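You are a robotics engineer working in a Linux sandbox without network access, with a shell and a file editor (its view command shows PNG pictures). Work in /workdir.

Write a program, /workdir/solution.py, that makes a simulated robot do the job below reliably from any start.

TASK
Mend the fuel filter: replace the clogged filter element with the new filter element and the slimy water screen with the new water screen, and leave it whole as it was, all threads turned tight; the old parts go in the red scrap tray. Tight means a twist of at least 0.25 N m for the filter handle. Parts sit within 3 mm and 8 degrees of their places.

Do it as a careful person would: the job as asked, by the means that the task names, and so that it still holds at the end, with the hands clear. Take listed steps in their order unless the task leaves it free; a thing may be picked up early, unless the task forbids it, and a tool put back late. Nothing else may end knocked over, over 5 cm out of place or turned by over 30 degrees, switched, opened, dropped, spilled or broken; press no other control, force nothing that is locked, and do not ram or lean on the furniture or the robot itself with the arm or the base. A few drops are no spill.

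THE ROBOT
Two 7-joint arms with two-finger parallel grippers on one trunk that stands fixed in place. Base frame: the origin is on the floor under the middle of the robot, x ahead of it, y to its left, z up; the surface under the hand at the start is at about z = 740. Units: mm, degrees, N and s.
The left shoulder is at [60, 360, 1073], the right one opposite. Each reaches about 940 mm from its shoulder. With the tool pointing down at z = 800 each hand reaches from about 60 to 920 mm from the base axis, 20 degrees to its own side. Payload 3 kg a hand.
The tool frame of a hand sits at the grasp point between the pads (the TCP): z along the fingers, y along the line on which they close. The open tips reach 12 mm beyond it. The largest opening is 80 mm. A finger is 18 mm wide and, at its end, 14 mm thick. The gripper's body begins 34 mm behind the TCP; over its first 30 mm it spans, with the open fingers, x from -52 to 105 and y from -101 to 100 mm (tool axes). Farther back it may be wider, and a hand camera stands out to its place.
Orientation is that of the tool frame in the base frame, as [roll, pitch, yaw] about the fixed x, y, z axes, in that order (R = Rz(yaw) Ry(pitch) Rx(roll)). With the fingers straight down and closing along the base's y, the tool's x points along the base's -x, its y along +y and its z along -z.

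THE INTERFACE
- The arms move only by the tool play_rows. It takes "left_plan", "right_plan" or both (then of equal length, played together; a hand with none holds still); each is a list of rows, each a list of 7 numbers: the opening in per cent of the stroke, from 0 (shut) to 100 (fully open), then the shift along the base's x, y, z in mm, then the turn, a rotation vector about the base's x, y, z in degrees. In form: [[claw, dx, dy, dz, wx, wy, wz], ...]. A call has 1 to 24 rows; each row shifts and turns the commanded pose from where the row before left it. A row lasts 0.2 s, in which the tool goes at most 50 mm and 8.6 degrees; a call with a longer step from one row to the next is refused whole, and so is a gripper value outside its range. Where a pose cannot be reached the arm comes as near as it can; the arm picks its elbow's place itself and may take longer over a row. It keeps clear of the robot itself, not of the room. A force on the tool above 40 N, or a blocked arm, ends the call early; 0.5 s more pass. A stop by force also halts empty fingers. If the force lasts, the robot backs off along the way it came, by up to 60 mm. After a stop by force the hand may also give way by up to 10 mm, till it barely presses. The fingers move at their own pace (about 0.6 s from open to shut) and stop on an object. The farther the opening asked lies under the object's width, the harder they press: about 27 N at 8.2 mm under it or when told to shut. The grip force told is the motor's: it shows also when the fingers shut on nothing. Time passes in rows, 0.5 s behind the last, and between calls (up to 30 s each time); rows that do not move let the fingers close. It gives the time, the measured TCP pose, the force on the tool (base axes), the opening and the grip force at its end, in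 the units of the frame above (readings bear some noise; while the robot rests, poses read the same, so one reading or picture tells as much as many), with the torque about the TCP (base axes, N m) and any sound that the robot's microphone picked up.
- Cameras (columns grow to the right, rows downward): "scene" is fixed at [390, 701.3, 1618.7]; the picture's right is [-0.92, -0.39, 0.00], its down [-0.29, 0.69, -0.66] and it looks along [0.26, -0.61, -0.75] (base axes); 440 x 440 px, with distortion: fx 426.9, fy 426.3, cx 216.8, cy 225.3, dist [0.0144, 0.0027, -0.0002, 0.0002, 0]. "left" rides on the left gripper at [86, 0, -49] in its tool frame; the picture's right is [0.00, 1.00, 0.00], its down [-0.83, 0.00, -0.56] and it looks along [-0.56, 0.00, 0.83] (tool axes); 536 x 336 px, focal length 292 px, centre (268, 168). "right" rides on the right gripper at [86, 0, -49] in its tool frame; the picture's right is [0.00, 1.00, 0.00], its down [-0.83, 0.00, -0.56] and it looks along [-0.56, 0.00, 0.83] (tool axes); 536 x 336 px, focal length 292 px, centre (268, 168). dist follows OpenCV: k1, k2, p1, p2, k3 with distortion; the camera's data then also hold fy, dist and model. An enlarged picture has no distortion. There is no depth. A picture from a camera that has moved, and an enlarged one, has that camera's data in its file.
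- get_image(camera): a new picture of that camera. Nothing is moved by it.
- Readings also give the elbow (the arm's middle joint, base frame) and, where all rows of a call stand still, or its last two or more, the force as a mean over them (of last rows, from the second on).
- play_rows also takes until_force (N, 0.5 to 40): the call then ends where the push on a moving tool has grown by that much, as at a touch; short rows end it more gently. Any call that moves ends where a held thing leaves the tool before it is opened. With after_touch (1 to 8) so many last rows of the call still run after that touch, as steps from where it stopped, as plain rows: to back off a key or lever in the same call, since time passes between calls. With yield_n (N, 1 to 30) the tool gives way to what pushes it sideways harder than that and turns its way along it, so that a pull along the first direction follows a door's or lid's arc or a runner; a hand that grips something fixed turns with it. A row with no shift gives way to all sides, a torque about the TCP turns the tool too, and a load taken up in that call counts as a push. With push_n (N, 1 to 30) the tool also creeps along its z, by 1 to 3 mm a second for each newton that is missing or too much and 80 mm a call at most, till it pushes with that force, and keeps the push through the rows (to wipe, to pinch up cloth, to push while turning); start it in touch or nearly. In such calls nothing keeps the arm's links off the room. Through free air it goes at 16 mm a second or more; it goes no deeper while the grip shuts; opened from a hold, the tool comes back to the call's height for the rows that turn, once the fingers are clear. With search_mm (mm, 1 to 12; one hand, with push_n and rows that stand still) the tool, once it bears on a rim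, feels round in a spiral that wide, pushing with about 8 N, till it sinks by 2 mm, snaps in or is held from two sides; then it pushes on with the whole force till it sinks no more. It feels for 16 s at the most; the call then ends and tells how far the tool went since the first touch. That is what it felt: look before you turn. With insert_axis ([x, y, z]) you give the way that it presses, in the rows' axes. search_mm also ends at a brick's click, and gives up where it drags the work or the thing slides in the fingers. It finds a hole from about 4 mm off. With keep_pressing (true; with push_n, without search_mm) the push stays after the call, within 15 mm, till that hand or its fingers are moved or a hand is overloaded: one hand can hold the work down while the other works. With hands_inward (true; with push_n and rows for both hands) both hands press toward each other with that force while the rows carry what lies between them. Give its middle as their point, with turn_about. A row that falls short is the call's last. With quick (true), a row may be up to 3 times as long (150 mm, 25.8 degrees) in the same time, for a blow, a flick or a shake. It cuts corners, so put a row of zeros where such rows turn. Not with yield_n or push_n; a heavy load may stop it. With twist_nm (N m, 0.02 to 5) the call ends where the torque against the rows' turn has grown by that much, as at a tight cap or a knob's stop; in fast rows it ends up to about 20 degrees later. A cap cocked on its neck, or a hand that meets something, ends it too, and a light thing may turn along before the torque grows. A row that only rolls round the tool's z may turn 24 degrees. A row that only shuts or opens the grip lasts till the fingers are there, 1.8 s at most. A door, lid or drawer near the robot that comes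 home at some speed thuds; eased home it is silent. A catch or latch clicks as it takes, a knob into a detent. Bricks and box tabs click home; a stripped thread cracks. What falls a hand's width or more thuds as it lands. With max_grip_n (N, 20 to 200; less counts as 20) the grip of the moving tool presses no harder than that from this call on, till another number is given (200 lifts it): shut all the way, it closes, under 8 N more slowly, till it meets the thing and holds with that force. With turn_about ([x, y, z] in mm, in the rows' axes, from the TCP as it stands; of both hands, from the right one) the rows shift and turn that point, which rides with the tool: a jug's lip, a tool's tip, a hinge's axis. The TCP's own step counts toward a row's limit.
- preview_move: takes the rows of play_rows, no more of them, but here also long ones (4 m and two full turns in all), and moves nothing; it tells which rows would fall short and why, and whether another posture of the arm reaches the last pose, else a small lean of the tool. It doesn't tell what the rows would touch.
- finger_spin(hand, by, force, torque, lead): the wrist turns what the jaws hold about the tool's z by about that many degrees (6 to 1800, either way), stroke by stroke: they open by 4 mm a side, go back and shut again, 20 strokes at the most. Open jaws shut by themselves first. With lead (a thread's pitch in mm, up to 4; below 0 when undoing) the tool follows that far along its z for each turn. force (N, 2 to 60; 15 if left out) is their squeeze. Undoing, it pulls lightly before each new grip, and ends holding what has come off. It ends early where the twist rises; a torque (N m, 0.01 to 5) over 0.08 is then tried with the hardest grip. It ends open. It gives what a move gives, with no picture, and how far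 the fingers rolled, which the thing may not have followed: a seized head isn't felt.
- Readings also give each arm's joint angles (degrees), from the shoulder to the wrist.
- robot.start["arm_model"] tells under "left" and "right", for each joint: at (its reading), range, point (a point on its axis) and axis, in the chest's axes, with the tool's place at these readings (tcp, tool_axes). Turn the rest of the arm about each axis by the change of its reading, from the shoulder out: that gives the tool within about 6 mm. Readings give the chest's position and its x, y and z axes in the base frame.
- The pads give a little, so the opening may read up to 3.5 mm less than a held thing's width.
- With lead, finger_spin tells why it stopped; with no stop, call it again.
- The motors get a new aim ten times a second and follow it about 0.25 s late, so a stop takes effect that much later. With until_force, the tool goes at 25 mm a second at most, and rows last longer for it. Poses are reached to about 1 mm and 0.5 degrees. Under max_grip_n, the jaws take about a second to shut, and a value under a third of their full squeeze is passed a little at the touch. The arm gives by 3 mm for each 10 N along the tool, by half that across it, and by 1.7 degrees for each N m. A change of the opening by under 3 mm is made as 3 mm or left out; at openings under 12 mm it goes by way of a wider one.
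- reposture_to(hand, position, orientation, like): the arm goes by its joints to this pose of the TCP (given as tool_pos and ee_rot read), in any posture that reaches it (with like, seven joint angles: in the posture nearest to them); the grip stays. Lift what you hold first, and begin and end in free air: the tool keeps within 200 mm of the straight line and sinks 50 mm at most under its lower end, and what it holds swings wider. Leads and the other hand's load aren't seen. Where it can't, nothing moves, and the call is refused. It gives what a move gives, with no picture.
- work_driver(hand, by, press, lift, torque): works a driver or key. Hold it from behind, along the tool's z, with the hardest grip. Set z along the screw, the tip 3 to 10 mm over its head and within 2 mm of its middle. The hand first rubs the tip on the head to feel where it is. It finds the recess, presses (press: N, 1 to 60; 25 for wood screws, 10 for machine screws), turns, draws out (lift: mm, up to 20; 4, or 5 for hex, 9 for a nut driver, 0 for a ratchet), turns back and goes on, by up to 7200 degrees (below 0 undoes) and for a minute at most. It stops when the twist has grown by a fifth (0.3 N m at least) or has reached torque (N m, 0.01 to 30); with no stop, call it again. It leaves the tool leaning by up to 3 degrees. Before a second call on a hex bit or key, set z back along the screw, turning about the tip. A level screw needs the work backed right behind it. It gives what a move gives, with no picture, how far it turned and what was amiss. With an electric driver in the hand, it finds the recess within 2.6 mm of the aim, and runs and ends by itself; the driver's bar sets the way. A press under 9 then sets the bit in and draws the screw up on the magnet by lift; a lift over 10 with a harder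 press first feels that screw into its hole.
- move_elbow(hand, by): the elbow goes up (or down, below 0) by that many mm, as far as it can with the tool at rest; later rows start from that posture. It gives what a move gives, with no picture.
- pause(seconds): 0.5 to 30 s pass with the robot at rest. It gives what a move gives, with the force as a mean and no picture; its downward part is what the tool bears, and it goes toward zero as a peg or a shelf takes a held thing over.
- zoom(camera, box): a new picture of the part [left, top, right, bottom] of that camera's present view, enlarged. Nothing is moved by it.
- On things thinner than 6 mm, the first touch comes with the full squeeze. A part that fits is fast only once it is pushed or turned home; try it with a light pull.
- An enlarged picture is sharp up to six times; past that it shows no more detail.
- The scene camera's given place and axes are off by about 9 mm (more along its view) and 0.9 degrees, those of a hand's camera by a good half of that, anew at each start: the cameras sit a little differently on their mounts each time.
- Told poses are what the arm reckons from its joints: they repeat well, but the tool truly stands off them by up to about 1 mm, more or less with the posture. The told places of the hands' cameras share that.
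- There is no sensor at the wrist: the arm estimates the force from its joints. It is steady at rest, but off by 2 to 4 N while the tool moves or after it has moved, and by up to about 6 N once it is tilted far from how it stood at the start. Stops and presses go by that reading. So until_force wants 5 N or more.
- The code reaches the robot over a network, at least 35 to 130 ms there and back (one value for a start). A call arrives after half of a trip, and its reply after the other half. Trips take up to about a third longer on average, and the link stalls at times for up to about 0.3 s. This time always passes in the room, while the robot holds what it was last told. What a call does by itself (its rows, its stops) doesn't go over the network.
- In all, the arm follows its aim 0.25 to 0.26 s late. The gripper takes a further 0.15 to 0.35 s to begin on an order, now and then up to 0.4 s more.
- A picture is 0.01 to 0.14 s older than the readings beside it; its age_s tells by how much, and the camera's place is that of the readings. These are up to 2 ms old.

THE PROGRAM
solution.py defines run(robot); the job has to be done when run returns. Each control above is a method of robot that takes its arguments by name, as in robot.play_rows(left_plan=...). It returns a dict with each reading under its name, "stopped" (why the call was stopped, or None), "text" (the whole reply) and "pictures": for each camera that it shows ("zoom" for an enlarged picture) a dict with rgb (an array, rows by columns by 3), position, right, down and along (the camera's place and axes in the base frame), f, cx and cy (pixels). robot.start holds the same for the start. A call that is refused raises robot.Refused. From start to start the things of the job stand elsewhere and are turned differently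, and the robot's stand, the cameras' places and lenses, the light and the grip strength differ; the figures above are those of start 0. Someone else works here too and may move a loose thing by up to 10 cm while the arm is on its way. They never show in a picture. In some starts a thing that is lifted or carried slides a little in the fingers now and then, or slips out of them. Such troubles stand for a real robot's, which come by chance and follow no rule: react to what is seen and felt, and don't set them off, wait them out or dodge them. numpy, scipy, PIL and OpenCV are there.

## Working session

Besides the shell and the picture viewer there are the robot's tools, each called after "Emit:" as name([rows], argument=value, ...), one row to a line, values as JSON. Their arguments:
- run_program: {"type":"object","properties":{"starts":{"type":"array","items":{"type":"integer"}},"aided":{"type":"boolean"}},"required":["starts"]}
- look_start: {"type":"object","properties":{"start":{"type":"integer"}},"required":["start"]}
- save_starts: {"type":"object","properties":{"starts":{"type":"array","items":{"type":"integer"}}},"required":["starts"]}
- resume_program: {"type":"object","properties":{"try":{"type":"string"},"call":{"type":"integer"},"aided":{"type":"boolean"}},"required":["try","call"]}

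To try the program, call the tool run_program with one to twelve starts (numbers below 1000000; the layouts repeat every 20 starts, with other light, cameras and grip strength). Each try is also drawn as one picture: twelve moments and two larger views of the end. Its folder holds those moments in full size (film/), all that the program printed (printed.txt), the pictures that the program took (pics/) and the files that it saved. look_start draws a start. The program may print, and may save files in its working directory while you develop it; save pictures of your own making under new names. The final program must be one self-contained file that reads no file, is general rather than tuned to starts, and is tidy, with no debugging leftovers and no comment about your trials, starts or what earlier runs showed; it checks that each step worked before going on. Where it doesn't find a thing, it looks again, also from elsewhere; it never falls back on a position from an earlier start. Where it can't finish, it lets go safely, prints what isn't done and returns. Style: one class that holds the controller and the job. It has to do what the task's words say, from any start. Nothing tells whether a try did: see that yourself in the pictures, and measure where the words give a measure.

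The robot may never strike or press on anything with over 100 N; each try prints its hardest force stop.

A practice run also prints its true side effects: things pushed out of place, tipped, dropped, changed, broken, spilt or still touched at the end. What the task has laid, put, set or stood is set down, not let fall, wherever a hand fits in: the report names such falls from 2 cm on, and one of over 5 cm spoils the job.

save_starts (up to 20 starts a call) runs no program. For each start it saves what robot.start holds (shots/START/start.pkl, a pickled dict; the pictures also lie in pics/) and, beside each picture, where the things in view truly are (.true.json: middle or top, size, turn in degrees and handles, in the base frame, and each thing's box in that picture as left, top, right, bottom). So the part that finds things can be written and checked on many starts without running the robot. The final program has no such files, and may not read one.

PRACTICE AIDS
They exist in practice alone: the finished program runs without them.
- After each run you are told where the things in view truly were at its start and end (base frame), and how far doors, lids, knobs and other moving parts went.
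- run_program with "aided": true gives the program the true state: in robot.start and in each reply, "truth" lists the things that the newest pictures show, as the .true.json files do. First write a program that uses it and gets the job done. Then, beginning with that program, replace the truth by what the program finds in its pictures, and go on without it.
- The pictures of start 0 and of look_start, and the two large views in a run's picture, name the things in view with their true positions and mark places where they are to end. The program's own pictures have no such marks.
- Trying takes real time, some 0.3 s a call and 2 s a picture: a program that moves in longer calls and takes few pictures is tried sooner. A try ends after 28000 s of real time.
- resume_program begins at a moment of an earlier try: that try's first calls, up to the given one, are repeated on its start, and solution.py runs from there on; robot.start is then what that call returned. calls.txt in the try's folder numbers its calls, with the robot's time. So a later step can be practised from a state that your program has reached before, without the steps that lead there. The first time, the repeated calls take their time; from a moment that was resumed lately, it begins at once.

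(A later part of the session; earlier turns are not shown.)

```bash
cd /workdir && wc -l src/*.py dev/log.py && cat dev/log.py && cat dev/build.py && cat dev/ed.py
```

```text
  219 src/a_geometry.py
  130 src/b_models.py
  312 src/c_vision.py
  147 src/d_arms.py
  726 src/e_job.py
   72 dev/log.py
 1606 total
import pickle, time, traceback
np.set_printoptions(precision=1, suppress=True, linewidth=200)
LOG = open('log.txt', 'w')
def say(*a):
    print(*a, file=LOG, flush=True)
_match = match
def match(views, model, *a):
    r = _match(views, model, *a)
    LAST.append(r[0])
    return r
LAST = []
class Logged(FilterMender):
    n = 0; truth = {}; calls = 0
    def call(self, control, **k):
        r = super().call(control, **k)
        self.calls += 1
        for t in r.get('truth') or []:
            self.truth[t['name'].replace('red ', '')] = dict(t, t=r.get('t'))
        if control in ('get_image', 'zoom'):
            self.n += 1
            st = {a: b for a, b in self.state.items() if a not in ('pictures', 'arm_model', 'text')}
            pickle.dump(dict(pic=list(r['pictures'].values())[0], hand=k['camera'], box=k.get('box'), truth=dict(self.truth), state=st, tones=self.tones,
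                             mounts=self.mounts, poses=dict(self.poses), held=self.held and vars(self.held) | dict(grip=vars(self.held.grip))), open(f'v{self.n:03d}.pkl', 'wb'))
        if control == 'play_rows':
            h = 'left' if 'left_plan' in k else 'right'
            if r.get('stopped') or 'push_n' in k or 'sound' in r['text'].lower():
                say(f"   [{self.calls}] t={r['t']:.0f} {h} z={r[h+'_tool_pos']} F={r[h+'_ft_force']} Tz={r[h+'_torque'][2]} w={r[h+'_gripper_width']}", {a: b for a, b in k.items() if 'plan' not in a}, (r.get('stopped') or '')[:70],
                    [l[:100] for l in r['text'].splitlines() if 'sound' in l.lower()] or '')
        if control == 'preview_move' and 'fall short' in r['text']:
            say('   preview:', r['text'][:200])
        return r
    def err(self, name, pose):
        t = self.truth.get(name)
        if t is None or pose is None: return None
        m = MODELS[name]
        if name == TRAY and 'top' in t: return apply(pose, np.array([[0, 0, 4.]]))[0] - t['top']
        c = pose[:3, :3] @ [0, 0, t['size'][2] / 2] + pose[:3, 3] if not t.get('tilt') or t['tilt'] < 20 else middle_of(m, pose)
        return np.r_[c - t['centre'], tilt_of(pose) - (t.get('tilt') or 0)]
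    def recognise(self, name, views, guess):
        s, p = super().recognise(name, views, guess)
        say(f'  rec v{self.n} {name} n={len(views)} s={s:.2f} at', middle_of(MODELS[name], p), 'err', self.err(name, p))
        return s, p
    def measure_filter(self):
        LAST.clear()
        super().measure_filter()
        say('filter', self.poses[FILTER][:3, 3], 'err', self.err(OLD_ELEMENT, self.seat(OLD_ELEMENT)), 'scores', np.round(np.array(LAST) * 100), {h: difference(np.eye(4), m) for h, m in self.mounts.items()})
    def sight_post(self, view):
        d = super().sight_post(view); say('  post shift', d[:2, 3]); return d
    def sight_held(self, view):
        LAST.clear(); before = self.held.pose
        r = super().sight_held(view)
        say(f'  held v{self.n} {self.held.name} ok={r} scores', np.round(np.array(LAST) * 100), 'change', difference(before, self.held.pose), 'err', self.err(self.held.name, self.tool(self.held.hand) @ self.held.pose))
        return r
    def choose(self, name, grips, place, spin=0):
        t = time.process_time(); p = super().choose(name, grips, place, spin)
        say(f"[{self.calls}] t={self.state['t']:.0f} plan {name} -> {place} cpu={time.process_time()-t:.1f}", p and (p.held.hand, p.held.grip.lean, round(np.degrees(np.arctan2(*p.way[0][1::-1, 0]))), p.joints.round().tolist(), p.rest and p.rest[-2][:3, 3]))
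        return p
    def pinch(self, hand, name, grip):
        try: super().pinch(hand, name, grip)
        finally:
            if name != HANDLE or self.width(hand) > 26: say('  pinch', name, self.width(hand), self.state[hand + '_grasp_force'], self.state[hand + '_ft_force'])
    def release(self, pose):
        h = self.held.hand
        say('  release', self.held.name, self.tool(h)[:3, 3], self.state[h + '_ft_force'])
        super().release(pose)
    def let_go(self):
        say('MISHAP', traceback.format_exc().strip().splitlines()[-1], f'[{self.calls}]')
        super().let_go()
def run(robot):
    m = Logged(robot); m.truth = {t['name'].replace('red ', ''): t for t in robot.start.get('truth') or []}
    m.mend()
    say('end t', m.state['t'], 'cpu', time.process_time(), 'calls', m.calls, 'pics', m.n)
# usage: build.py [extra dev files...]  -> solution.py
import glob,sys
src=''.join(open(f).read() for f in sorted(glob.glob('/workdir/src/*.py')))
for f in sys.argv[1:]: src+='\n\n'+open('/workdir/dev/'+f).read()
compile(src,'solution.py','exec'); open('/workdir/solution.py','w').write(src)
print(len(src.splitlines()),'lines')
def sub(s,old,new):
    assert s.count(old)==1,(s.count(old),old); return s.replace(old,new)
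def cut(s,a,b,new):
    i=s.index(a); j=s.index(b,i) if b else len(s); return s[:i]+new+s[j:]
import glob
class F:
    def __init__(self,k): self.p=glob.glob(f'/workdir/src/{k}_*.py')[0] if len(k)==1 else '/workdir/'+k
    def __enter__(self): self.s=open(self.p).read(); return self
    def sub(self,a,b): self.s=sub(self.s,a,b)
    def cut(self,a,b,c): self.s=cut(self.s,a,b,c)
    def __exit__(self,t,*a):
        if t is None: open(self.p,'w').write(self.s)
```

```bash
cd /workdir && cat src/a_geometry.py src/b_models.py
```

```text
"""Mends the fuel filter: a new water screen and a new element go in, the old ones go to the scrap tray.

Every thing is a small model of boxes and cylinders.  The models are fitted to the edges in the hand
cameras' pictures, and the same models keep the planned moves clear of the things.  Units are mm,
degrees and N; a pose is a 4 x 4 matrix.
"""
import contextlib
import functools
import itertools
from types import SimpleNamespace as Record

import cv2
import numpy as np
from scipy.ndimage import map_coordinates
from scipy.spatial.transform import Rotation


# ---------------------------------------------------------------------------------------------- poses

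def shift(x=0.0, y=0.0, z=0.0):
    pose = np.eye(4)
    pose[:3, 3] = x, y, z
    return pose


def motion(step):
    """The pose of a six-vector: a shift and a rotation vector."""
    pose = shift(*step[:3])
    pose[:3, :3] = cv2.Rodrigues(np.radians(np.array(step[3:], float)))[0]
    return pose


def turn(x=0.0, y=0.0, z=0.0):
    return motion([0, 0, 0, x, y, z])


def apply(pose, points):
    return points @ np.swapaxes(pose[..., :3, :3], -1, -2) + pose[..., None, :3, 3]


def inverse(pose):
    return np.linalg.inv(pose)


def difference(start, end):
    """The shift and the rotation vector, both in base axes, that lead from one pose to another."""
    spin = Rotation.from_matrix(end[..., :3, :3] @ np.swapaxes(start[..., :3, :3], -1, -2))
    return np.concatenate([end[..., :3, 3] - start[..., :3, 3], spin.as_rotvec(degrees=True)], -1)


def moved(pose, step):
    """The pose after a shift and a turn about its own origin, both in base axes."""
    result = turn(*step[3:]) @ pose
    result[:3, 3] = pose[:3, 3] + step[:3]
    return result


def at_height(pose, z):
    return shift(z=z - pose[2, 3]) @ pose


def between(start, end, mm, degrees):
    """Poses along the straight way from start to end, no farther apart than given."""
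    step = difference(start, end)
    count = int(np.ceil(max(np.linalg.norm(step[:3]) / mm, np.linalg.norm(step[3:]) / degrees, 1e-3)))
    return [moved(start, step * (i + 1) / count) for i in range(count)]


def along(way, mm, degrees):
    """Poses from a way's first to its last, no farther apart than given."""
    return np.array([way[0]] + [pose for leg in itertools.pairwise(way) for pose in between(*leg, mm, degrees)])


def gap(first, second):
    return np.linalg.norm(first[:3, 3] - second[:3, 3])


def apart(first, second):
    """How much two poses differ, in mm and degrees alike."""
    return np.linalg.norm(difference(first, second))


def tilt_of(pose):
    return np.degrees(np.arccos(np.clip(pose[2, 2], -1, 1)))


def rolled(start, end):
    """How far a pose is turned about the z axis of another, between -90 and 270 degrees."""
    x, y, _ = start[:3, :3].T @ end[:3, 0]
    return (np.degrees(np.arctan2(y, x)) + 90) % 360 - 90


def lattice(step, x=0.0, y=0.0, z=0.0):
    """Points a step apart round the origin, out to the given distances."""
    lines = [step * np.arange(-(reach // step), reach // step + 1) for reach in (x, y, z)]
    return np.stack(np.meshgrid(*lines, indexing="ij"), -1).reshape(-1, 3)


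def best_apart(points, costs, spacing, count):
    """The indices of the cheapest points that keep some way from each other."""
    chosen, costs = [], np.array(costs, float)
    while len(chosen) < count and np.isfinite(costs).any():
        chosen.append(np.argmin(costs))
        costs[np.linalg.norm(points - points[chosen[-1]], axis=1) < spacing] = np.inf
    return chosen


# --------------------------------------------------------------------------------------------- solids

def box(x, y, z, frame=np.eye(4), colour=None, drawn=True, opaque=True, rounded=False, bore=0):
    """A solid between three pairs of bounds.  Its edges are looked for in pictures if it is `drawn`."""
    low, high = np.transpose([x, y, z]).astype(float)
    solid = Record(frame=np.eye(4), half=(high - low) / 2, rounded=rounded, bore=bore, colour=colour, drawn=drawn,
                   opaque=opaque)
    solid.marks = skin([solid], solid.half.max() / 2.5)
    solid.frame = frame @ shift(*(low + high) / 2)
    return solid


def cylinder(radius, z, frame=np.eye(4), **looks):
    return box((-radius, radius), (-radius, radius), z, frame, rounded=True, **looks)


def placed(shape, pose, grow=0.0):
    return [Record(**dict(vars(s), frame=pose @ s.frame, half=s.half + grow)) for s in shape]


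def distance(solid, points):
    """Signed distance of points from a solid."""
    local = np.abs((points - solid.frame[:3, 3]) @ solid.frame[:3, :3])
    if solid.rounded:
        out = np.stack([np.hypot(local[..., 0], local[..., 1]), local[..., 2]], -1) - solid.half[1:]
    else:
        out = local - solid.half
    return np.linalg.norm(np.maximum(out, 0), axis=-1) + np.minimum(out.max(-1), 0)


def skin(shape, step):
    """Points on the surface of a shape, about a step apart."""
    clouds = []
    for solid in shape:
        x, y, z = (np.linspace(-h, h, int(2 * h / step) + 2) for h in solid.half)
        if solid.rounded:
            angles = np.linspace(0, 2 * np.pi, int(2 * np.pi * x[-1] / step) + 6, endpoint=False)
            circle = np.c_[np.cos(angles), np.sin(angles)]
            levels = [(x[-1], level) for level in z] + [(r, end) for r in x[:-1] if r >= solid.bore for end in z[[0, -1]]]
            points = np.vstack([np.c_[circle * r, np.full(len(circle), level)] for r, level in levels])
        else:
            points = np.stack(np.meshgrid(x, y, z), -1).reshape(-1, 3)
            points = points[np.isclose(np.abs(points), solid.half).any(1)]
        clouds.append(apply(solid.frame, points))
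    return np.vstack(clouds)


def collides(cloud, poses, solids):
    """For each pose, whether it brings a point of the cloud into one of the solids."""
    points = apply(np.asarray(poses), cloud)
    low, high = points.min(1), points.max(1)
    hit = np.zeros(len(points), bool)
    for solid in solids:
        middle, reach = solid.frame[:3, 3], np.abs(solid.frame[:3, :3]) @ solid.half
        near = np.flatnonzero(~hit & (low < middle + reach).all(1) & (high > middle - reach).all(1))
        which, point = np.nonzero(np.abs(points[near, :, 2] - middle[2]) < reach[2])
        hit[near[which[distance(solid, points[near[which], point]) < 0]]] = True
    return hit


def hidden(shape, points, eye, grow=-0.3):
    """Which points cannot be seen from the eye because the shape is in the way."""
    result = np.zeros(len(points), bool)
    for solid in shape:
        half = solid.half + grow
        if not solid.opaque or half.min() <= 0:
            continue
        start = (points - solid.frame[:3, 3]) @ solid.frame[:3, :3]
        way = (eye - points) @ solid.frame[:3, :3] + 1e-9
        ends = np.sort([(-half - start) / way, (half - start) / way], 0)
        enter, leave = np.maximum(ends[0].max(1), 0), np.minimum(ends[1].min(1), 1)
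        if solid.rounded:
            speed = (way[:, :2] ** 2).sum(1)
            middle = -(start[:, :2] * way[:, :2]).sum(1) / speed
            width = np.sqrt(np.maximum(middle ** 2 - ((start[:, :2] ** 2).sum(1) - half[0] ** 2) / speed, 0))
            enter, leave = np.maximum(enter, middle - width), np.minimum(leave, middle + width)
            widest = np.max([np.hypot(*(start + share[:, None] * way)[:, :2].T) for share in (enter, leave)], 0)
            leave[widest < solid.bore - grow] = 0
        result |= enter < leave
    return result


def outline(shape, eye, step):
    """Points on the rims, corners and flanks of a shape that the eye sees, their lines' directions and solids."""
    points, ways, owners = [], [], []
    for index, solid in enumerate(shape):
        if not solid.drawn:
            continue
        half, lines, local = solid.half, [], []
        if solid.rounded:
            for radius, z in itertools.product({half[0], solid.bore} - {0}, {-half[2], half[2]}):
                angles = np.linspace(0, 2 * np.pi, int(2 * np.pi * radius / step) + 4, endpoint=False)
                circle = np.c_[np.cos(angles), np.sin(angles), 0 * angles]
                local.append((circle * radius + [0, 0, z], circle[:, [1, 0, 2]] * [-1, 1, 0]))
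            x, y, _ = (eye - solid.frame[:3, 3]) @ solid.frame[:3, :3]
            if np.hypot(x, y) > half[0]:
                flanks = np.arctan2(y, x) + np.array([-1, 1]) * np.arccos(half[0] / np.hypot(x, y))
                lines = [(half * [np.cos(a), np.sin(a), 0], 2) for a in flanks]
        else:
            lines = [(half * np.roll([0, a, b], axis), axis) for axis in range(3) for a in (-1, 1) for b in (-1, 1)]
        for middle, axis in lines:
            count = int(2 * half[axis] / step)
            way = np.tile(np.eye(3)[axis], (count, 1))
            local.append((middle + way * (np.arange(count)[:, None] - (count - 1) / 2) * step, way))
        points += [apply(solid.frame, p) for p, _ in local]
        ways += [w @ solid.frame[:3, :3].T for _, w in local]
        owners += [index] * sum(len(p) for p, _ in local)
    points, ways = np.vstack(points), np.vstack(ways)
    seen = ~hidden(shape, points, eye)
    return points[seen], ways[seen], np.array(owners)[seen]


# --------------------------------------------------------------------------------------------- models

SIDES = {"left": 1, "right": -1}
TABLE_HEIGHT = 740.0
POST_TOP = 174.0
TRAY_FLOOR = 4.0
REACH = 1020.0
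PITCH = 1.5
THREAD_LENGTH = 6.5
ALL_ROUND = range(0, 360, 15)
RIGHTING = (0, 20, -20, 35, 45, 60, 70, -35, -45, -60)
TOPPLING = (90, 110, -110, 120, -120, 135, -135, 155, -155)

FILTER, TRAY, LEAFLET = "filter", "scrap tray", "leaflet"
HANDLE, COVER, SPRING = "filter handle", "filter cover", "spring plate"
OLD_ELEMENT, NEW_ELEMENT = "clogged filter element", "new filter element"
OLD_SCREEN, NEW_SCREEN = "slimy water screen", "new water screen"
POST, ASIDE = "post", "table"


def grips(level, width, leans, azimuths=ALL_ROUND):
    """Ways to pinch a part at a level of its axis, the best first.  A positive lean raises the camera."""
    return [Record(level=level, width=width, lean=lean, azimuths=azimuths) for lean in leans]


def thing(shape, good, grain=8, tilts=(0,), wobble=20, period=0, headings=(), seat=None, seat_lean=None, usual=(),
          spare=()):
    """A model with its origin under its middle.

    It is sought in steps of `grain`, and a right fit reaches a likeness of about `good`.  It can rest at the
    `tilts`, to which it falls back from `wobble` degrees off.  It looks the same after a turn by `period` (0 if
    it is round), and it is turned any way unless `headings` are given.  On the post it sits at `seat`, where the
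    hand may have to lean by `seat_lean`.  It is taken with the `usual` grips, or else with the `spare` ones.
    """
    cloud = skin(shape, grain)
    return Record(shape=shape, cloud=cloud, middle=np.array([0, 0, cloud[:, 2].max() / 2]), good=good, grain=grain,
                  size=np.linalg.norm(np.ptp(cloud, axis=0)), tilts=tilts, wobble=wobble, period=period,
                  headings=headings, seat=seat, seat_lean=seat_lean, usual=list(usual), spare=list(spare))


def element(cap, paper):
    shape = [cylinder(28, (0, 2), colour=cap, bore=7), cylinder(27.5, (2, 54), colour=paper, bore=7),
             cylinder(28, (54, 56), colour=cap, bore=7)]
    return thing(shape, 0.65, tilts=(0, 90), seat=66, usual=grips(46, 55, (50, 55, 60, 65)),
                 spare=grips(46, 55, RIGHTING) + grips(28, 55, TOPPLING[:3]))


def screen(colour, leans):
    return thing([cylinder(27, (0, 24), colour=colour, bore=7)], 0.65, tilts=(0, 90), seat=42, seat_lean=70,
                 usual=grips(21, 53, leans), spare=grips(17, 53, RIGHTING) + grips(12, 53, TOPPLING[:3]), wobble=30)


PIPE = shift(z=24) @ turn(x=90)
MODELS = {
    FILTER: thing([box((-54.5, 54.5), (-66, 66), (0, 6.5), colour="dark"), cylinder(43, (6.5, 49)),
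                   cylinder(37, (49, 49)), cylinder(6, (49, 160)), cylinder(4.8, (160, POST_TOP)),
                   cylinder(11, (-66, 66), PIPE, drawn=False), cylinder(8, (66, 77), PIPE, colour="red"),
                   cylinder(8, (-77, -66), PIPE, colour="red"),
                   cylinder(9, (49.5, 57), shift(z=18) @ turn(y=-90), colour="yellow")], 0.4, grain=12, period=360),
    TRAY: thing([box((-95, 95), (-65, 65), (0, TRAY_FLOOR), colour="red")]
                + [box((-100, 100), y, (0, 35), colour="red") for y in ((-70, -65), (65, 70))]
                + [box(x, (-70, 70), (0, 35), colour="red") for x in ((-100, -95), (95, 100))],
                0.45, grain=20, period=180),
    LEAFLET: thing([box((0, 3), (-210, 210), (0, 297), shift(x=-96) @ turn(y=27), colour="foreign"),
                    box((-20, 96), (-210, 210), (0, 140), drawn=False)],
                   0.75, grain=30, period=360, headings=range(-40, 41, 10)),
    HANDLE: thing([cylinder(11, (0, 28), colour="yellow"),
                   cylinder(5.5, (-30, 30), shift(z=22.5) @ turn(y=90), colour="yellow")],
                  0.55, grain=6, tilts=(0, 90, 180), period=180, seat=161, usual=grips(18, 22, (0,), (0, 180)),
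                  spare=grips(22.5, 60, RIGHTING + TOPPLING, (90, 270))),
    COVER: thing([cylinder(36, (0, 12), colour="dark", bore=32.3), cylinder(35.6, (11, 99), opaque=False),
                  cylinder(15, (100, 118.5), colour="dark", bore=6.5)],
                 0.5, tilts=(0, 90, 180), seat=42, usual=grips(117.5, 32, (0,)) + grips(118.5, 32, (-10, 10)),
                 spare=grips(114, 32, RIGHTING[1:]) + grips(60, 71, TOPPLING[:3]) + grips(10, 71, TOPPLING[3:])),
    SPRING: thing([cylinder(20, (0, 3), colour="steel", bore=6.5), cylinder(12, (3, 18), colour="steel", bore=9.5)],
                  0.5, grain=6, tilts=(0, 116, 180), seat=122, usual=grips(20, 25, (0, -10, 10)), wobble=45,
                  spare=grips(19, 25, RIGHTING[1:4]) + grips(1.5, 40, (90, 100, -70, -80, 0, 180, 155, -135))),
    OLD_ELEMENT: element("dark", "dark"),
    NEW_ELEMENT: element("white", "foreign"),
    OLD_SCREEN: screen("dark", (25, 30)),
    NEW_SCREEN: screen("yellow", (50, 45, 65)),
}
WRIST = 207.0
LENS = shift(86, 0, -49) @ turn(y=-34)
HAND_BODY = [box((-22, 22), (-102, 102), (-45, -34)), box((-32, 32), (-102, 102), (-100, -45)),
             box((-52, -32), (-15, 15), (-85, -45)), box((32, 92), (-8, 8), (-95, -68)),
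             box((-12, 12), (-12, 12), (-30, -6), LENS), cylinder(48, (-WRIST, -100))]
PAD_FACES = [box((8.9, 9), y, (-6, 9.1), colour="dark") for y in ((-49.3, -40), (40, 49.3))]


def fingers(opening):
    return [box((-x, x), (opening / 2, opening / 2 + thickness), z, turn(z=side))
            for x, thickness, z in ((9, 14, (-8, 12)), (10.5, 26, (-34, -8))) for side in (0, 180)]


@functools.cache
def hand_cloud(opening):
    return np.vstack([skin(HAND_BODY, 10), skin(fingers(opening), 6)])


def opening_for(grip):
    return min(80, grip.width + 22)


def middle_of(model, pose):
    return pose[:3, :3] @ model.middle + pose[:3, 3]


def resting(model, attitude, spot):
    """The pose of a thing that is turned as given, with its middle over the spot and its foot on it."""
    x, y, _ = middle_of(model, attitude)
    return shift(*spot) @ shift(-x, -y, -apply(attitude, model.cloud)[:, 2].min()) @ attitude


def nearest_alike(model, pose, other):
    """Of the poses in which a thing looks as it does in `pose`, the one that is turned most like the other."""
    angle = rolled(pose, other)
    return pose @ turn(z=model.period * round(angle / model.period) if model.period else angle)


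def attitudes(model, step, tilts=None):
    """The ways in which a thing can rest, a step apart.  One with two like ends lies with its top to the robot."""
    results = []
    for tilt in tilts or model.tilts:
        first = 180 if tilt == 90 and 180 not in model.tilts else 0
        headings = model.headings or range(first, 360 if tilt % 180 else model.period or 1, step)
        results += [turn(z=heading) @ turn(x=tilt) for heading in headings]
    return results
```

```bash
cd /workdir && cat src/c_vision.py src/d_arms.py
```

```text
# --------------------------------------------------------------------------------------------- vision

# How far a fit may shift and turn a thing, by where it is.
ON_TABLE = [8, 8, 0.1, 0.03, 0.03, 10]
ON_POST = [0.5, 0.5, 4, 0.3, 0.3, 10]
ASKEW = [3, 3, 4, 4, 4, 10]


def ramp(value, low, high):
    return np.clip((value - low) / (high - low), 0, 1)


def log_colours(picture):
    """Blueness, redness and lightness of every pixel, as logarithms."""
    red, green, blue = np.moveaxis(np.log(cv2.GaussianBlur(picture["rgb"].astype(np.float32), (0, 0), 1) + 8), -1, 0)
    return np.stack([blue - red, red - green, green])


def table_tone(picture):
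    """The colour of the blue table, as this camera renders it."""
    colours = log_colours(picture)
    return np.median(colours[:, colours[0] >= np.percentile(colours[0], 65)], axis=1)


def make_view(hand, tool, picture, tone, mount, blinds):
    """A picture with its camera, its colour classes and the solids that ride in front of the lens."""
    camera = shift(*picture["position"])
    camera[:3, :3] = Rotation.from_matrix(np.c_[picture["right"], picture["down"], picture["along"]]).as_matrix()
    red, green, blue = np.moveaxis(picture["rgb"].astype(np.float32), -1, 0)
    level = (red + green + blue) / 3 + 20
    image = 120 * np.dstack([np.log(level), 1.5 * (blue - red) / level, (1.5 * green - 0.75 * (red + blue)) / level])
    blueness, redness, light = log_colours(picture) - tone[:, None, None]
    around = cv2.medianBlur(np.uint8(np.clip(128 + 60 * light[::4, ::4], 0, 255)), 21).astype(np.float32)
    contrast = light - (cv2.resize(around, light.shape[::-1]) - 128) / 60
    warmth = -blueness - redness
    is_red = ramp(redness - warmth, 0.12, 0.3) * ramp(redness, 0.3, 0.45)
    foreign = ramp(-blueness, 0.16, 0.3) * (1 - is_red)
    unlike = np.maximum(foreign, ramp(-contrast, 0.6, 0.9) * (1 - is_red))
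    colours = dict(foreign=foreign, red=is_red, plain=1 - unlike - is_red, dark=unlike * ramp(-light, -0.3, 0.1),
                   yellow=ramp(warmth, 0.42, 0.65) * ramp(light, -1.3, -0.9),
                   white=foreign * ramp(-warmth, -0.6, -0.45) * ramp(light, -0.3, 0.1),
                   steel=np.maximum(ramp(-blueness, 0.1, 0.22), ramp(np.abs(contrast), 0.25, 0.5)) * (1 - is_red))
    return Record(hand=hand, tool=tool, camera=camera @ mount, centre=np.array([picture["cx"], picture["cy"]]) - 0.5,
                  f=picture["f"], image=image, colours=colours, blinds=blinds, blurred={})


def project(view, points, camera=None):
    """The pixels of points; points behind the lens land far outside the picture."""
    camera = view.camera if camera is None else camera
    local = (points - camera[:3, 3]) @ camera[:3, :3]
    return np.where(local[..., 2:] > 20, view.centre + view.f * local[..., :2] / np.maximum(local[..., 2:], 20), -1e4)


def in_picture(view, pixels, border=2):
    return ((pixels >= border) & (pixels <= np.array(view.image.shape[1::-1]) - 1 - border)).all(-1)


def pick(image, pixels):
    """The image's values at the nearest pixels."""
    column, row = np.moveaxis(np.rint(pixels).astype(int), -1, 0)
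    return image[np.clip(row, 0, image.shape[0] - 1), np.clip(column, 0, image.shape[1] - 1)]


def blurred(view, sigma):
    if sigma not in view.blurred:
        view.blurred[sigma] = cv2.GaussianBlur(view.image, (0, 0), sigma)
    return view.blurred[sigma]


def in_sight(view, points, others):
    return in_picture(view, project(view, points)) & ~hidden(view.blinds + others, points, view.camera[:3, 3], 0.5)


def share_seen(view, model, pose, others):
    return in_sight(view, apply(pose, model.cloud), others).mean()


def seen_enough(views, model, pose, others):
    """1 if a view shows nearly all of a thing, else less."""
    return ramp(max(share_seen(view, model, pose, others) for view in views), 0, 0.85)


def pixels_per_mm(view, point):
    return view.f / np.linalg.norm(point - view.camera[:3, 3])


def seen_outline(view, shape, others, spacing):
    """The points of a shape's outline that a view shows, some pixels apart, and the share of it that they make up."""
    points, ways, owners = outline(shape, view.camera[:3, 3], spacing / pixels_per_mm(view, shape[0].frame[:3, 3]))
    seen = in_sight(view, points, others)
    pixels = project(view, points[seen])
    ahead = project(view, points[seen] + 0.1 * ways[seen]) - pixels
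    normals = ahead[:, ::-1] * [1, -1] / (np.linalg.norm(ahead, axis=1, keepdims=True) + 1e-9)
    return Record(points=points[seen], pixels=pixels, normals=normals, owners=owners[seen],
                  share=seen.sum() / max(len(seen), 1))


def find_edges(view, pixels, normals, reach):
    """How far along each normal the likeliest edge lies, and how clear it is (0 to 1)."""
    offsets = np.arange(-reach - 1.5, reach + 1.6, 0.5)
    tangents = normals[:, ::-1] * [1, -1]
    spots = (pixels[:, None, None] + offsets[:, None, None] * normals[:, None, None]
             + np.array([-1.0, 1.0])[:, None] * tangents[:, None, None])
    image = blurred(view, 0.7)
    values = np.stack([map_coordinates(image[..., c], [spots[..., 1], spots[..., 0]], order=1, mode="nearest")
                       for c in range(3)], -1)
    profile = values.mean(2)
    across = np.linalg.norm(profile[:, 2:] - profile[:, :-2], axis=-1)
    clutter = np.linalg.norm(values[:, 2:-2, 1] - values[:, 2:-2, 0], axis=-1) / 2
    before, here, after = across[:, :-2], across[:, 1:-1], across[:, 2:]
    clear = ramp(here - clutter, 1.5, 8) * (here >= before) * (here > after)
    best = np.argmax(clear * here ** 0.3 * np.exp(-0.5 * (offsets[2:-2] / reach) ** 2), 1)
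    before, here, after, clear = (a[np.arange(len(best)), best] for a in (before, here, after, clear))
    fine = np.clip(0.25 * (after - before) / np.maximum(2 * here - before - after, 1e-6), -0.25, 0.25)
    return offsets[2:-2][best] + fine, clear


def refine(targets, spread, others):
    """The state, of about the given spread, that brings shapes onto the edges in views.

    A target is a view, a shape and a function that gives the shape's pose in that view for a state.
    """
    state, prior = np.zeros(len(spread)), 1 / np.array(spread, float) ** 2
    for reach in (5, 3, 2):
        parts = []
        for view, shape, pose_for in targets:
            now = pose_for(state)
            nudges = np.array([pose_for(state + 0.01 * unit) for unit in np.eye(len(state))]) @ inverse(now)
            line = seen_outline(view, placed(shape, now), others, 3)
            offsets, clear = find_edges(view, line.pixels, line.normals, reach)
            slopes = ((project(view, apply(nudges, line.points)) - line.pixels) * line.normals).sum(-1) / 0.01
            parts.append(np.vstack([slopes, offsets, clear * min(2, 100 / max(len(offsets), 1))]))
        slopes, (offsets, weights) = np.split(np.hstack(parts), [-2])
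        step = np.zeros(len(state))
        for _ in range(5):
            weighted = slopes * weights / (1 + (3 * (step @ slopes - offsets) / reach) ** 2)
            step = np.linalg.solve(weighted @ slopes.T + np.diag(prior), weighted @ offsets - prior * state)
        state += step
    return state


def fit(views, shape, pose, spread, others):
    """Moves a shape onto the edges in the views, by about `spread` (three shifts and three turns)."""
    return moved(pose, refine([(view, shape, functools.partial(moved, pose)) for view in views], spread, others))


def seen_marks(shape, eye):
    """For each colour of a shape, the points of that colour that face the eye."""
    marks = {}
    for solid in shape:
        if solid.colour:
            marks.setdefault(solid.colour, []).append(apply(solid.frame, solid.marks))
    marks = {colour: np.vstack(points) for colour, points in marks.items()}
    return {colour: points[~hidden(shape, points, eye)] for colour, points in marks.items()}


def likeness(views, shape, others, slack, shifts=np.zeros((1, 3))):
    """For each shift of a shape, how well the views show its edges, to `slack` mm, and its colours (1 at best).

    An edge counts by its direction more than by its strength, so that a faint one tells and clutter tells against.
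    Every solid of the shape has to show.
    """
    edges, counts, colours, share = np.zeros((len(shifts), len(shape))), np.zeros(len(shape)), {}, 0
    for view in views:
        reach = max(1.2, slack * pixels_per_mm(view, shape[0].frame[:3, 3]))
        image = blurred(view, max(1, round(reach / 2.5)))
        line = seen_outline(view, shape, others, 2 * reach)
        pixels = project(view, line.points + shifts[:, None])
        across, clutter = (((pick(image, pixels + way) - pick(image, pixels - way)) ** 2).sum(-1)
                           for way in (reach * line.normals, reach * line.normals[:, ::-1] * [1, -1]))
        owned = np.eye(len(shape))[line.owners]
        edges += (across - 2 * clutter) / (across + 2 * clutter + 16) @ owned
        counts, share = counts + owned.sum(0), max(share, line.share)
        for colour, points in seen_marks(shape, view.camera[:3, 3]).items():
            pixels = project(view, points[in_sight(view, points, others)] + shifts[:, None])
            colours.setdefault(colour, [np.full((len(shifts), 2), 0.4)]).append(pick(view.colours[colour], pixels))
    shown = np.average(np.log(np.maximum(edges / (counts + 1), 0) + 0.05), 1, np.sqrt(counts) + 1e-9)
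    tints = np.mean([np.log(np.hstack(values).mean(1)) for values in colours.values()], 0)
    return ramp(share, 0, 0.6) * np.exp(shown + tints / 3)


def best_shift(views, shape, poses, others, slack, shifts):
    """The best likeness and pose out of some poses, each tried at all the shifts."""
    scores = np.array([likeness(views, placed(shape, pose), others, slack, shifts) for pose in poses])
    which, where = np.unravel_index(scores.argmax(), scores.shape)
    return scores.max(), shift(*shifts[where]) @ poses[which]


def match(views, model, shape, poses, shifts, spread, others):
    """The best score (about 1 for a right fit) and pose of a shape, out of some poses and shifts, refined."""
    coarse = np.linalg.norm(shifts[0] - shifts[1]) if len(shifts) > 1 else 0
    starts = {}
    for pose in poses:
        starts.setdefault(round(tilt_of(pose) / 30), []).append(best_shift(views, shape, [pose], others, coarse, shifts))
    results = []
    for _, pose in itertools.chain(*(sorted(group, key=score_of)[-2:] for group in starts.values())):
        step = coarse
        while step > 3.5:
            step /= 2
            swing = min(6, np.degrees(3 * step / model.size))
            tries = [moved(pose, np.array([0, 0, 0, 0, 0, k * swing])) for k in range(-3, 4)]
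            pose = best_shift(views, shape, tries, others, step / 2, lattice(step / 2, 3 * step, 3 * step))[1]
        pose = fit(views, shape, pose, spread, others)
        results.append((likeness(views, placed(shape, pose), others, 1)[0] / model.good, pose))
    return max(results, key=score_of)


def score_of(result):
    return result[0]


def uncovered(view, solids):
    """A mask of the pixels that none of the solids covers, with a rim of zeros."""
    mask = np.pad(np.ones(np.array(view.image.shape[:2]) - 2, np.float32), 1)
    for solid in view.blinds + solids:
        pixels = project(view, apply(solid.frame, solid.marks + 3 * np.sign(solid.marks)))
        pixels = pixels[(np.abs(pixels) < 5e3).all(1)]
        if len(pixels):
            cv2.fillConvexPoly(mask, cv2.convexHull(np.int32(pixels)), 0)
    return mask


def bare_table(views, margin):
    """Points of the table top that have nothing but bare table within the margin."""
    grid = lattice(10, 500, 750) + [720, 0, TABLE_HEIGHT]
    bare = np.max([pick(view.colours["plain"] * uncovered(view, []), project(view, grid)) for view in views], 0)
    bare = cv2.medianBlur(np.uint8(bare > 0.5).reshape(-1, 151), 3)
    labels = cv2.connectedComponents(np.uint8(cv2.distanceTransform(np.pad(bare, 1), cv2.DIST_L2, 5) > margin / 10))[1]
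    labels = labels[1:-1, 1:-1].ravel()
    sizes = np.bincount(labels)
    return grid[(labels > 0) & (sizes[labels] >= 0.2 * sizes[1:].max(initial=0))]


def likely_places(views, model, shape, table, others, trust):
    """A few poses, within the span of some points of the table, where the views show a shape on plain ground.

    The function `trust` weighs the places.
    """
    if not len(table):
        return []
    inside = np.maximum(np.ptp(table, axis=0)[:2] / 2 + 30 - model.size / 5, 0)
    spots = lattice(model.grain, *inside) + (table.min(0) + table.max(0)) / 2
    masks = [uncovered(view, others) for view in views]
    eye = np.mean([view.camera[:3, 3] for view in views], 0) - spots.mean(0)

    def evidence(colour, points, where, neutral):
        points = points[::len(points) // 30 + 1] + where[:, None]
        pixels = [project(view, points) for view in views]
        seen = np.array([pick(mask, p) for mask, p in zip(masks, pixels)])
        shown = np.array([pick(view.colours[colour], p) for view, p in zip(views, pixels)])
        return (seen * (shown - neutral)).sum((0, 2)) / (seen.sum((0, 2)) + 0.3 * points.shape[1] + 1e-6)

    def score(pose, where):
        solids = placed(shape, pose)
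        marks = {colour: points for colour, points in seen_marks(solids, eye).items() if len(points)}
        ground = lattice(model.grain, model.size, model.size)
        room = np.min([distance(solid, ground) for solid in solids], 0) / model.grain
        ground = ground[(room > 0.9) & (room < 2) & ~hidden(solids, ground, eye, model.grain)]
        around = [evidence(colour, ground, where, 0) for colour in {"foreign", *marks} - {"dark", "steel"}]
        return np.mean([evidence(*mark, where, 0.35) for mark in marks.items()], 0) - 0.7 * np.max(around, 0)

    spots = spots[np.hypot(*spots[:, :2].T) < REACH + model.size / 2]
    spots = spots[evidence("plain", model.middle * [[0.2], [1], [1.8]], spots, 0.8) < 0]
    poses = [resting(model, attitude, (0, 0, 0)) for attitude in attitudes(model, 20)]
    scores = (np.array([score(pose, spots) for pose in poses]) + 0.3) * trust(spots)
    nearby, results = lattice(model.grain / 2, model.grain, model.grain), []
    for index in best_apart(spots, -scores.max(0), 3 * model.grain, 40):
        tries = [shift(*spots[index]) @ poses[k] for k in np.argsort(-scores[:, index])[:3]]
        edges, pose = best_shift(views, shape, tries, others, model.grain / 2, nearby)
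        results.append((edges * scores[:, index].max() * seen_enough(views, model, pose, others), pose))
    places = np.array([middle_of(model, pose) for _, pose in results])
    return [results[i][1] for i in best_apart(places, [-score for score, _ in results], 3 * model.grain, 4)]


def remounted(view, mount):
    return Record(**dict(vars(view), camera=view.camera @ mount))


def from_tool(view):
    """The view in the frame of the hand that carries its camera."""
    return Record(**dict(vars(view), camera=inverse(view.tool) @ view.camera, blinds=[]))


def mount_error(state, hand):
    """A hand camera's error on its mount, out of a state that begins with the filter's six numbers."""
    return motion(state.reshape(-1, 6)[1 + list(SIDES).index(hand)])


def seeming_pose(view, pose, state):
    """Where the filter, or with no pose the hand, seems to be in a view, for a state of all the errors."""
    pose = np.eye(4) if pose is None else moved(pose, state[:6])
    return view.camera @ inverse(view.camera @ mount_error(state, view.hand)) @ pose


def calibrate(views, shape, pose):
    """The filter's score and pose and each camera's error, from views that show the filter and the open pads."""
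    model, mounts = MODELS[FILTER], {}
    for hand in SIDES:
        own = [from_tool(view) for view in views if view.hand == hand]
        shifts = lattice(2, 14, 14, 24) @ LENS[:3, :3].T
        pads = match(own, model, PAD_FACES, [np.eye(4)], shifts, [2, 2, 2, 0.5, 0.05, 0.5], [])[1]
        mounts[hand] = inverse(own[0].camera) @ inverse(pads) @ own[0].camera
    for reach in (24, 0):
        now = [remounted(view, mounts[view.hand]) for view in views]
        score, pose = match(now, model, shape, [pose], lattice(4, reach, reach), ON_TABLE, [])
        targets = [(view, shape, functools.partial(seeming_pose, view, pose)) for view in now]
        targets += [(view, PAD_FACES, functools.partial(seeming_pose, view, None)) for view in map(from_tool, now)]
        state = refine(targets, ON_TABLE + [3, 3, 3, 0.5, 0.5, 0.5] * len(SIDES), [])
        pose, mounts = moved(pose, state[:6]), {hand: mounts[hand] @ mount_error(state, hand) for hand in SIDES}
    return score, pose, mounts


# ----------------------------------------------------------------------------------------------- arms

POSTURES = np.array([[q1, 35, q3, 95, q5, 60, q7] for q1, q3 in ((10, 10), (35, -25)) for q5 in (-100, 0, 100)
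                     for q7 in (-150, -45, 60)], float)
TURN_WEIGHT = 3.5


def make_arm(start, hand):
    model = start["arm_model"][hand]
    chest = shift(*start["chest position"])
    chest[:3, :3] = Rotation.from_matrix(np.transpose(start["chest axes"])).as_matrix()
    tool = shift(*model["tcp"])
    tool[:3, :3] = Rotation.from_matrix(np.transpose(model["tool_axes"])).as_matrix()
    points, axes = np.array(model["point"]), np.array(model["axis"])
    axes /= np.linalg.norm(axes, axis=1, keepdims=True)
    twists = np.zeros((len(axes), 4, 4))
    twists[:, :3, :3] = [np.cross(np.eye(3), axis) for axis in axes]
    twists[:, :3, 3] = np.cross(points, axes)
    return Record(chest=chest, tool=tool, points=points, axes=axes, twists=twists, at=np.array(model["at"]),
                  limits=np.transpose(model["range"]) + [[4], [-4]])


def forward(arm, joints):
    """For rows of joint angles: the tool's poses, and points on and directions of the joints' axes."""
    pose = np.tile(arm.chest, (len(joints), 1, 1))
    points, axes = [], []
    for point, axis, twist, angle in zip(arm.points, arm.axes, arm.twists, np.radians(joints - arm.at).T):
        points.append(pose[:, :3, :3] @ point + pose[:, :3, 3])
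        axes.append(pose[:, :3, :3] @ axis)
        angle = angle[:, None, None]
        pose = pose @ (np.eye(4) + np.sin(angle) * twist + (1 - np.cos(angle)) * (twist @ twist))
    return pose @ arm.tool, np.stack(points, 1), np.stack(axes, 1)


def solve(arm, goals, joints, solids, rounds):
    """Joint angles for the goals, found from the given ones, and how awkward they are (infinite if no good)."""
    for done in range(rounds + 1):
        pose, points, axes = forward(arm, joints)
        error = difference(pose, goals) * np.repeat([1, TURN_WEIGHT], 3)
        if done == rounds or np.abs(error).max() < 0.5:
            break
        slopes = np.dstack([np.radians(np.cross(axes, pose[:, None, :3, 3] - points)), TURN_WEIGHT * axes])
        step = (slopes @ np.linalg.solve(slopes.swapaxes(1, 2) @ slopes + 0.05 * np.eye(6), error[..., None]))[..., 0]
        joints = np.clip(joints + step / np.maximum(1, np.abs(step).max(1, keepdims=True) / 30), *arm.limits)
    forearm = np.linspace(points[:, 3], points[:, 4], 6)
    room = np.min([distance(solid, forearm) for solid in solids], (0, 1))
    near_limit = np.maximum(25 - np.minimum(joints - arm.limits[0], arm.limits[1] - joints), 0)
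    strain = ((near_limit ** 2).sum(1) + np.maximum(65 - joints[:, 3], 0) ** 2) / 20
    strain += np.maximum(1200 - points[:, 3, 2], 0) / 10 + np.maximum(110 - room, 0) / 3
    return joints, np.where((np.abs(error).max(1) < 2) & (room > 75), strain, np.inf)


def postures_for(arm, goals, solids):
    """For each goal, joint angles from every starting posture and how awkward they are."""
    joints, strain = solve(arm, np.repeat(goals, len(POSTURES), 0), np.tile(POSTURES, (len(goals), 1)), solids, 14)
    return joints.reshape(len(goals), len(POSTURES), -1), strain.reshape(len(goals), -1)


def follow(arm, way, joints, solids):
    """The joint angles at the end of a way, for rows of angles at its start, and the worst strain on it."""
    worst = np.zeros(len(joints))
    for goal in along(way, 70, 15):
        joints, strain = solve(arm, goal, joints, solids, 5)
        worst = np.maximum(worst, strain)
        if np.isinf(worst).all():
            break
    return joints, worst


def route(start, end, cloud, solids):
    """The lowest way up, across and down that keeps the cloud out of the solids, or None."""
    ends = start[2, 3], end[2, 3]
    for height in np.arange(min(ends), max(ends) + 250, 30):
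        across = [at_height(start, max(ends[0], height)), at_height(end, max(ends[1], height))]
        if not collides(cloud, along(across, 20, 8), solids).any():
            return [start] + across + [end]
    return None


def backed(tool):
    """The tool drawn back along its fingers, to where its camera faces the place that it left."""
    return tool @ shift(z=-80)


def high_up(hand, tool):
    """A pose with the tool's orientation, well above the things on the hand's own side."""
    pose = tool.copy()
    pose[:3, 3] = np.array([420, 300 * SIDES[hand], 1360]) + WRIST * tool[:3, 2]
    return pose


def stand_off(tool):
    """Where a leaning hand waits before it goes over the post, so that its load does not hide it."""
    return shift(*-80 * tool[:2, 2]) @ tool


def turning_cost(start, end):
    return 0.15 * np.linalg.norm(difference(start, end)[3:])


def off_post(model, tool, height, outward):
    """The tool's way with a part from a height on the post up to where the part is clear of it.

    A part that sits too deep for the tool's lean is held at a flatter one there.  It swivels between the pads
    near the top of the post, which keeps it upright, and a little too far and back, which leaves it loose.
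    """
    clear = shift(z=POST_TOP + 14 - height) @ tool
    if model.seat_lean is None:
        return [tool, clear]
    flat = tool @ turn(y=model.seat_lean - (180 - tilt_of(tool)))
    beyond = tool @ turn(y=-5) if outward else flat @ turn(y=5)
    return [flat] + [shift(z=POST_TOP - 40 - height) @ pose for pose in (flat, beyond, tool)] + [clear]


def grasp_pose(grip, azimuth):
    return shift(z=grip.level) @ turn(z=azimuth) @ turn(y=-grip.lean) @ turn(x=180)


def levelled(tool):
    """The tool turned the least that makes its fingers close along a level line."""
    across = tool[:3, 1]
    return moved(tool, np.r_[0, 0, 0, np.degrees(np.cross(across, across * [1, 1, 0]))])


def points_down(tool):
    return tool[2, 2] < -0.3


def rise_for(tool, floor):
    """How far the tool has to rise for the hand to clear a floor."""
    return max(0, floor + 2 - apply(tool, hand_cloud(80))[:, 2].min())


def letting_go(held, tilt):
    """The least awkward tool pose from which a held part comes to rest over the origin at a tilt, and its cost.

    Where the hand would touch the floor, it lets go of the part a little askew or a little above the floor.
    """
    model, options = MODELS[held.name], [(np.inf, None)]
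    for askew in range(-model.wobble, model.wobble + 1, 5):
        tool = resting(model, turn(*(tilt + askew) * held.pose[1, :3]), (0, 0, 0)) @ inverse(held.pose)
        rise = rise_for(tool, 2)
        if rise < 10 and points_down(tool):
            options.append((1.5 * abs(askew) + 3 * rise, shift(z=rise) @ tool))
    return min(options, key=score_of)
```

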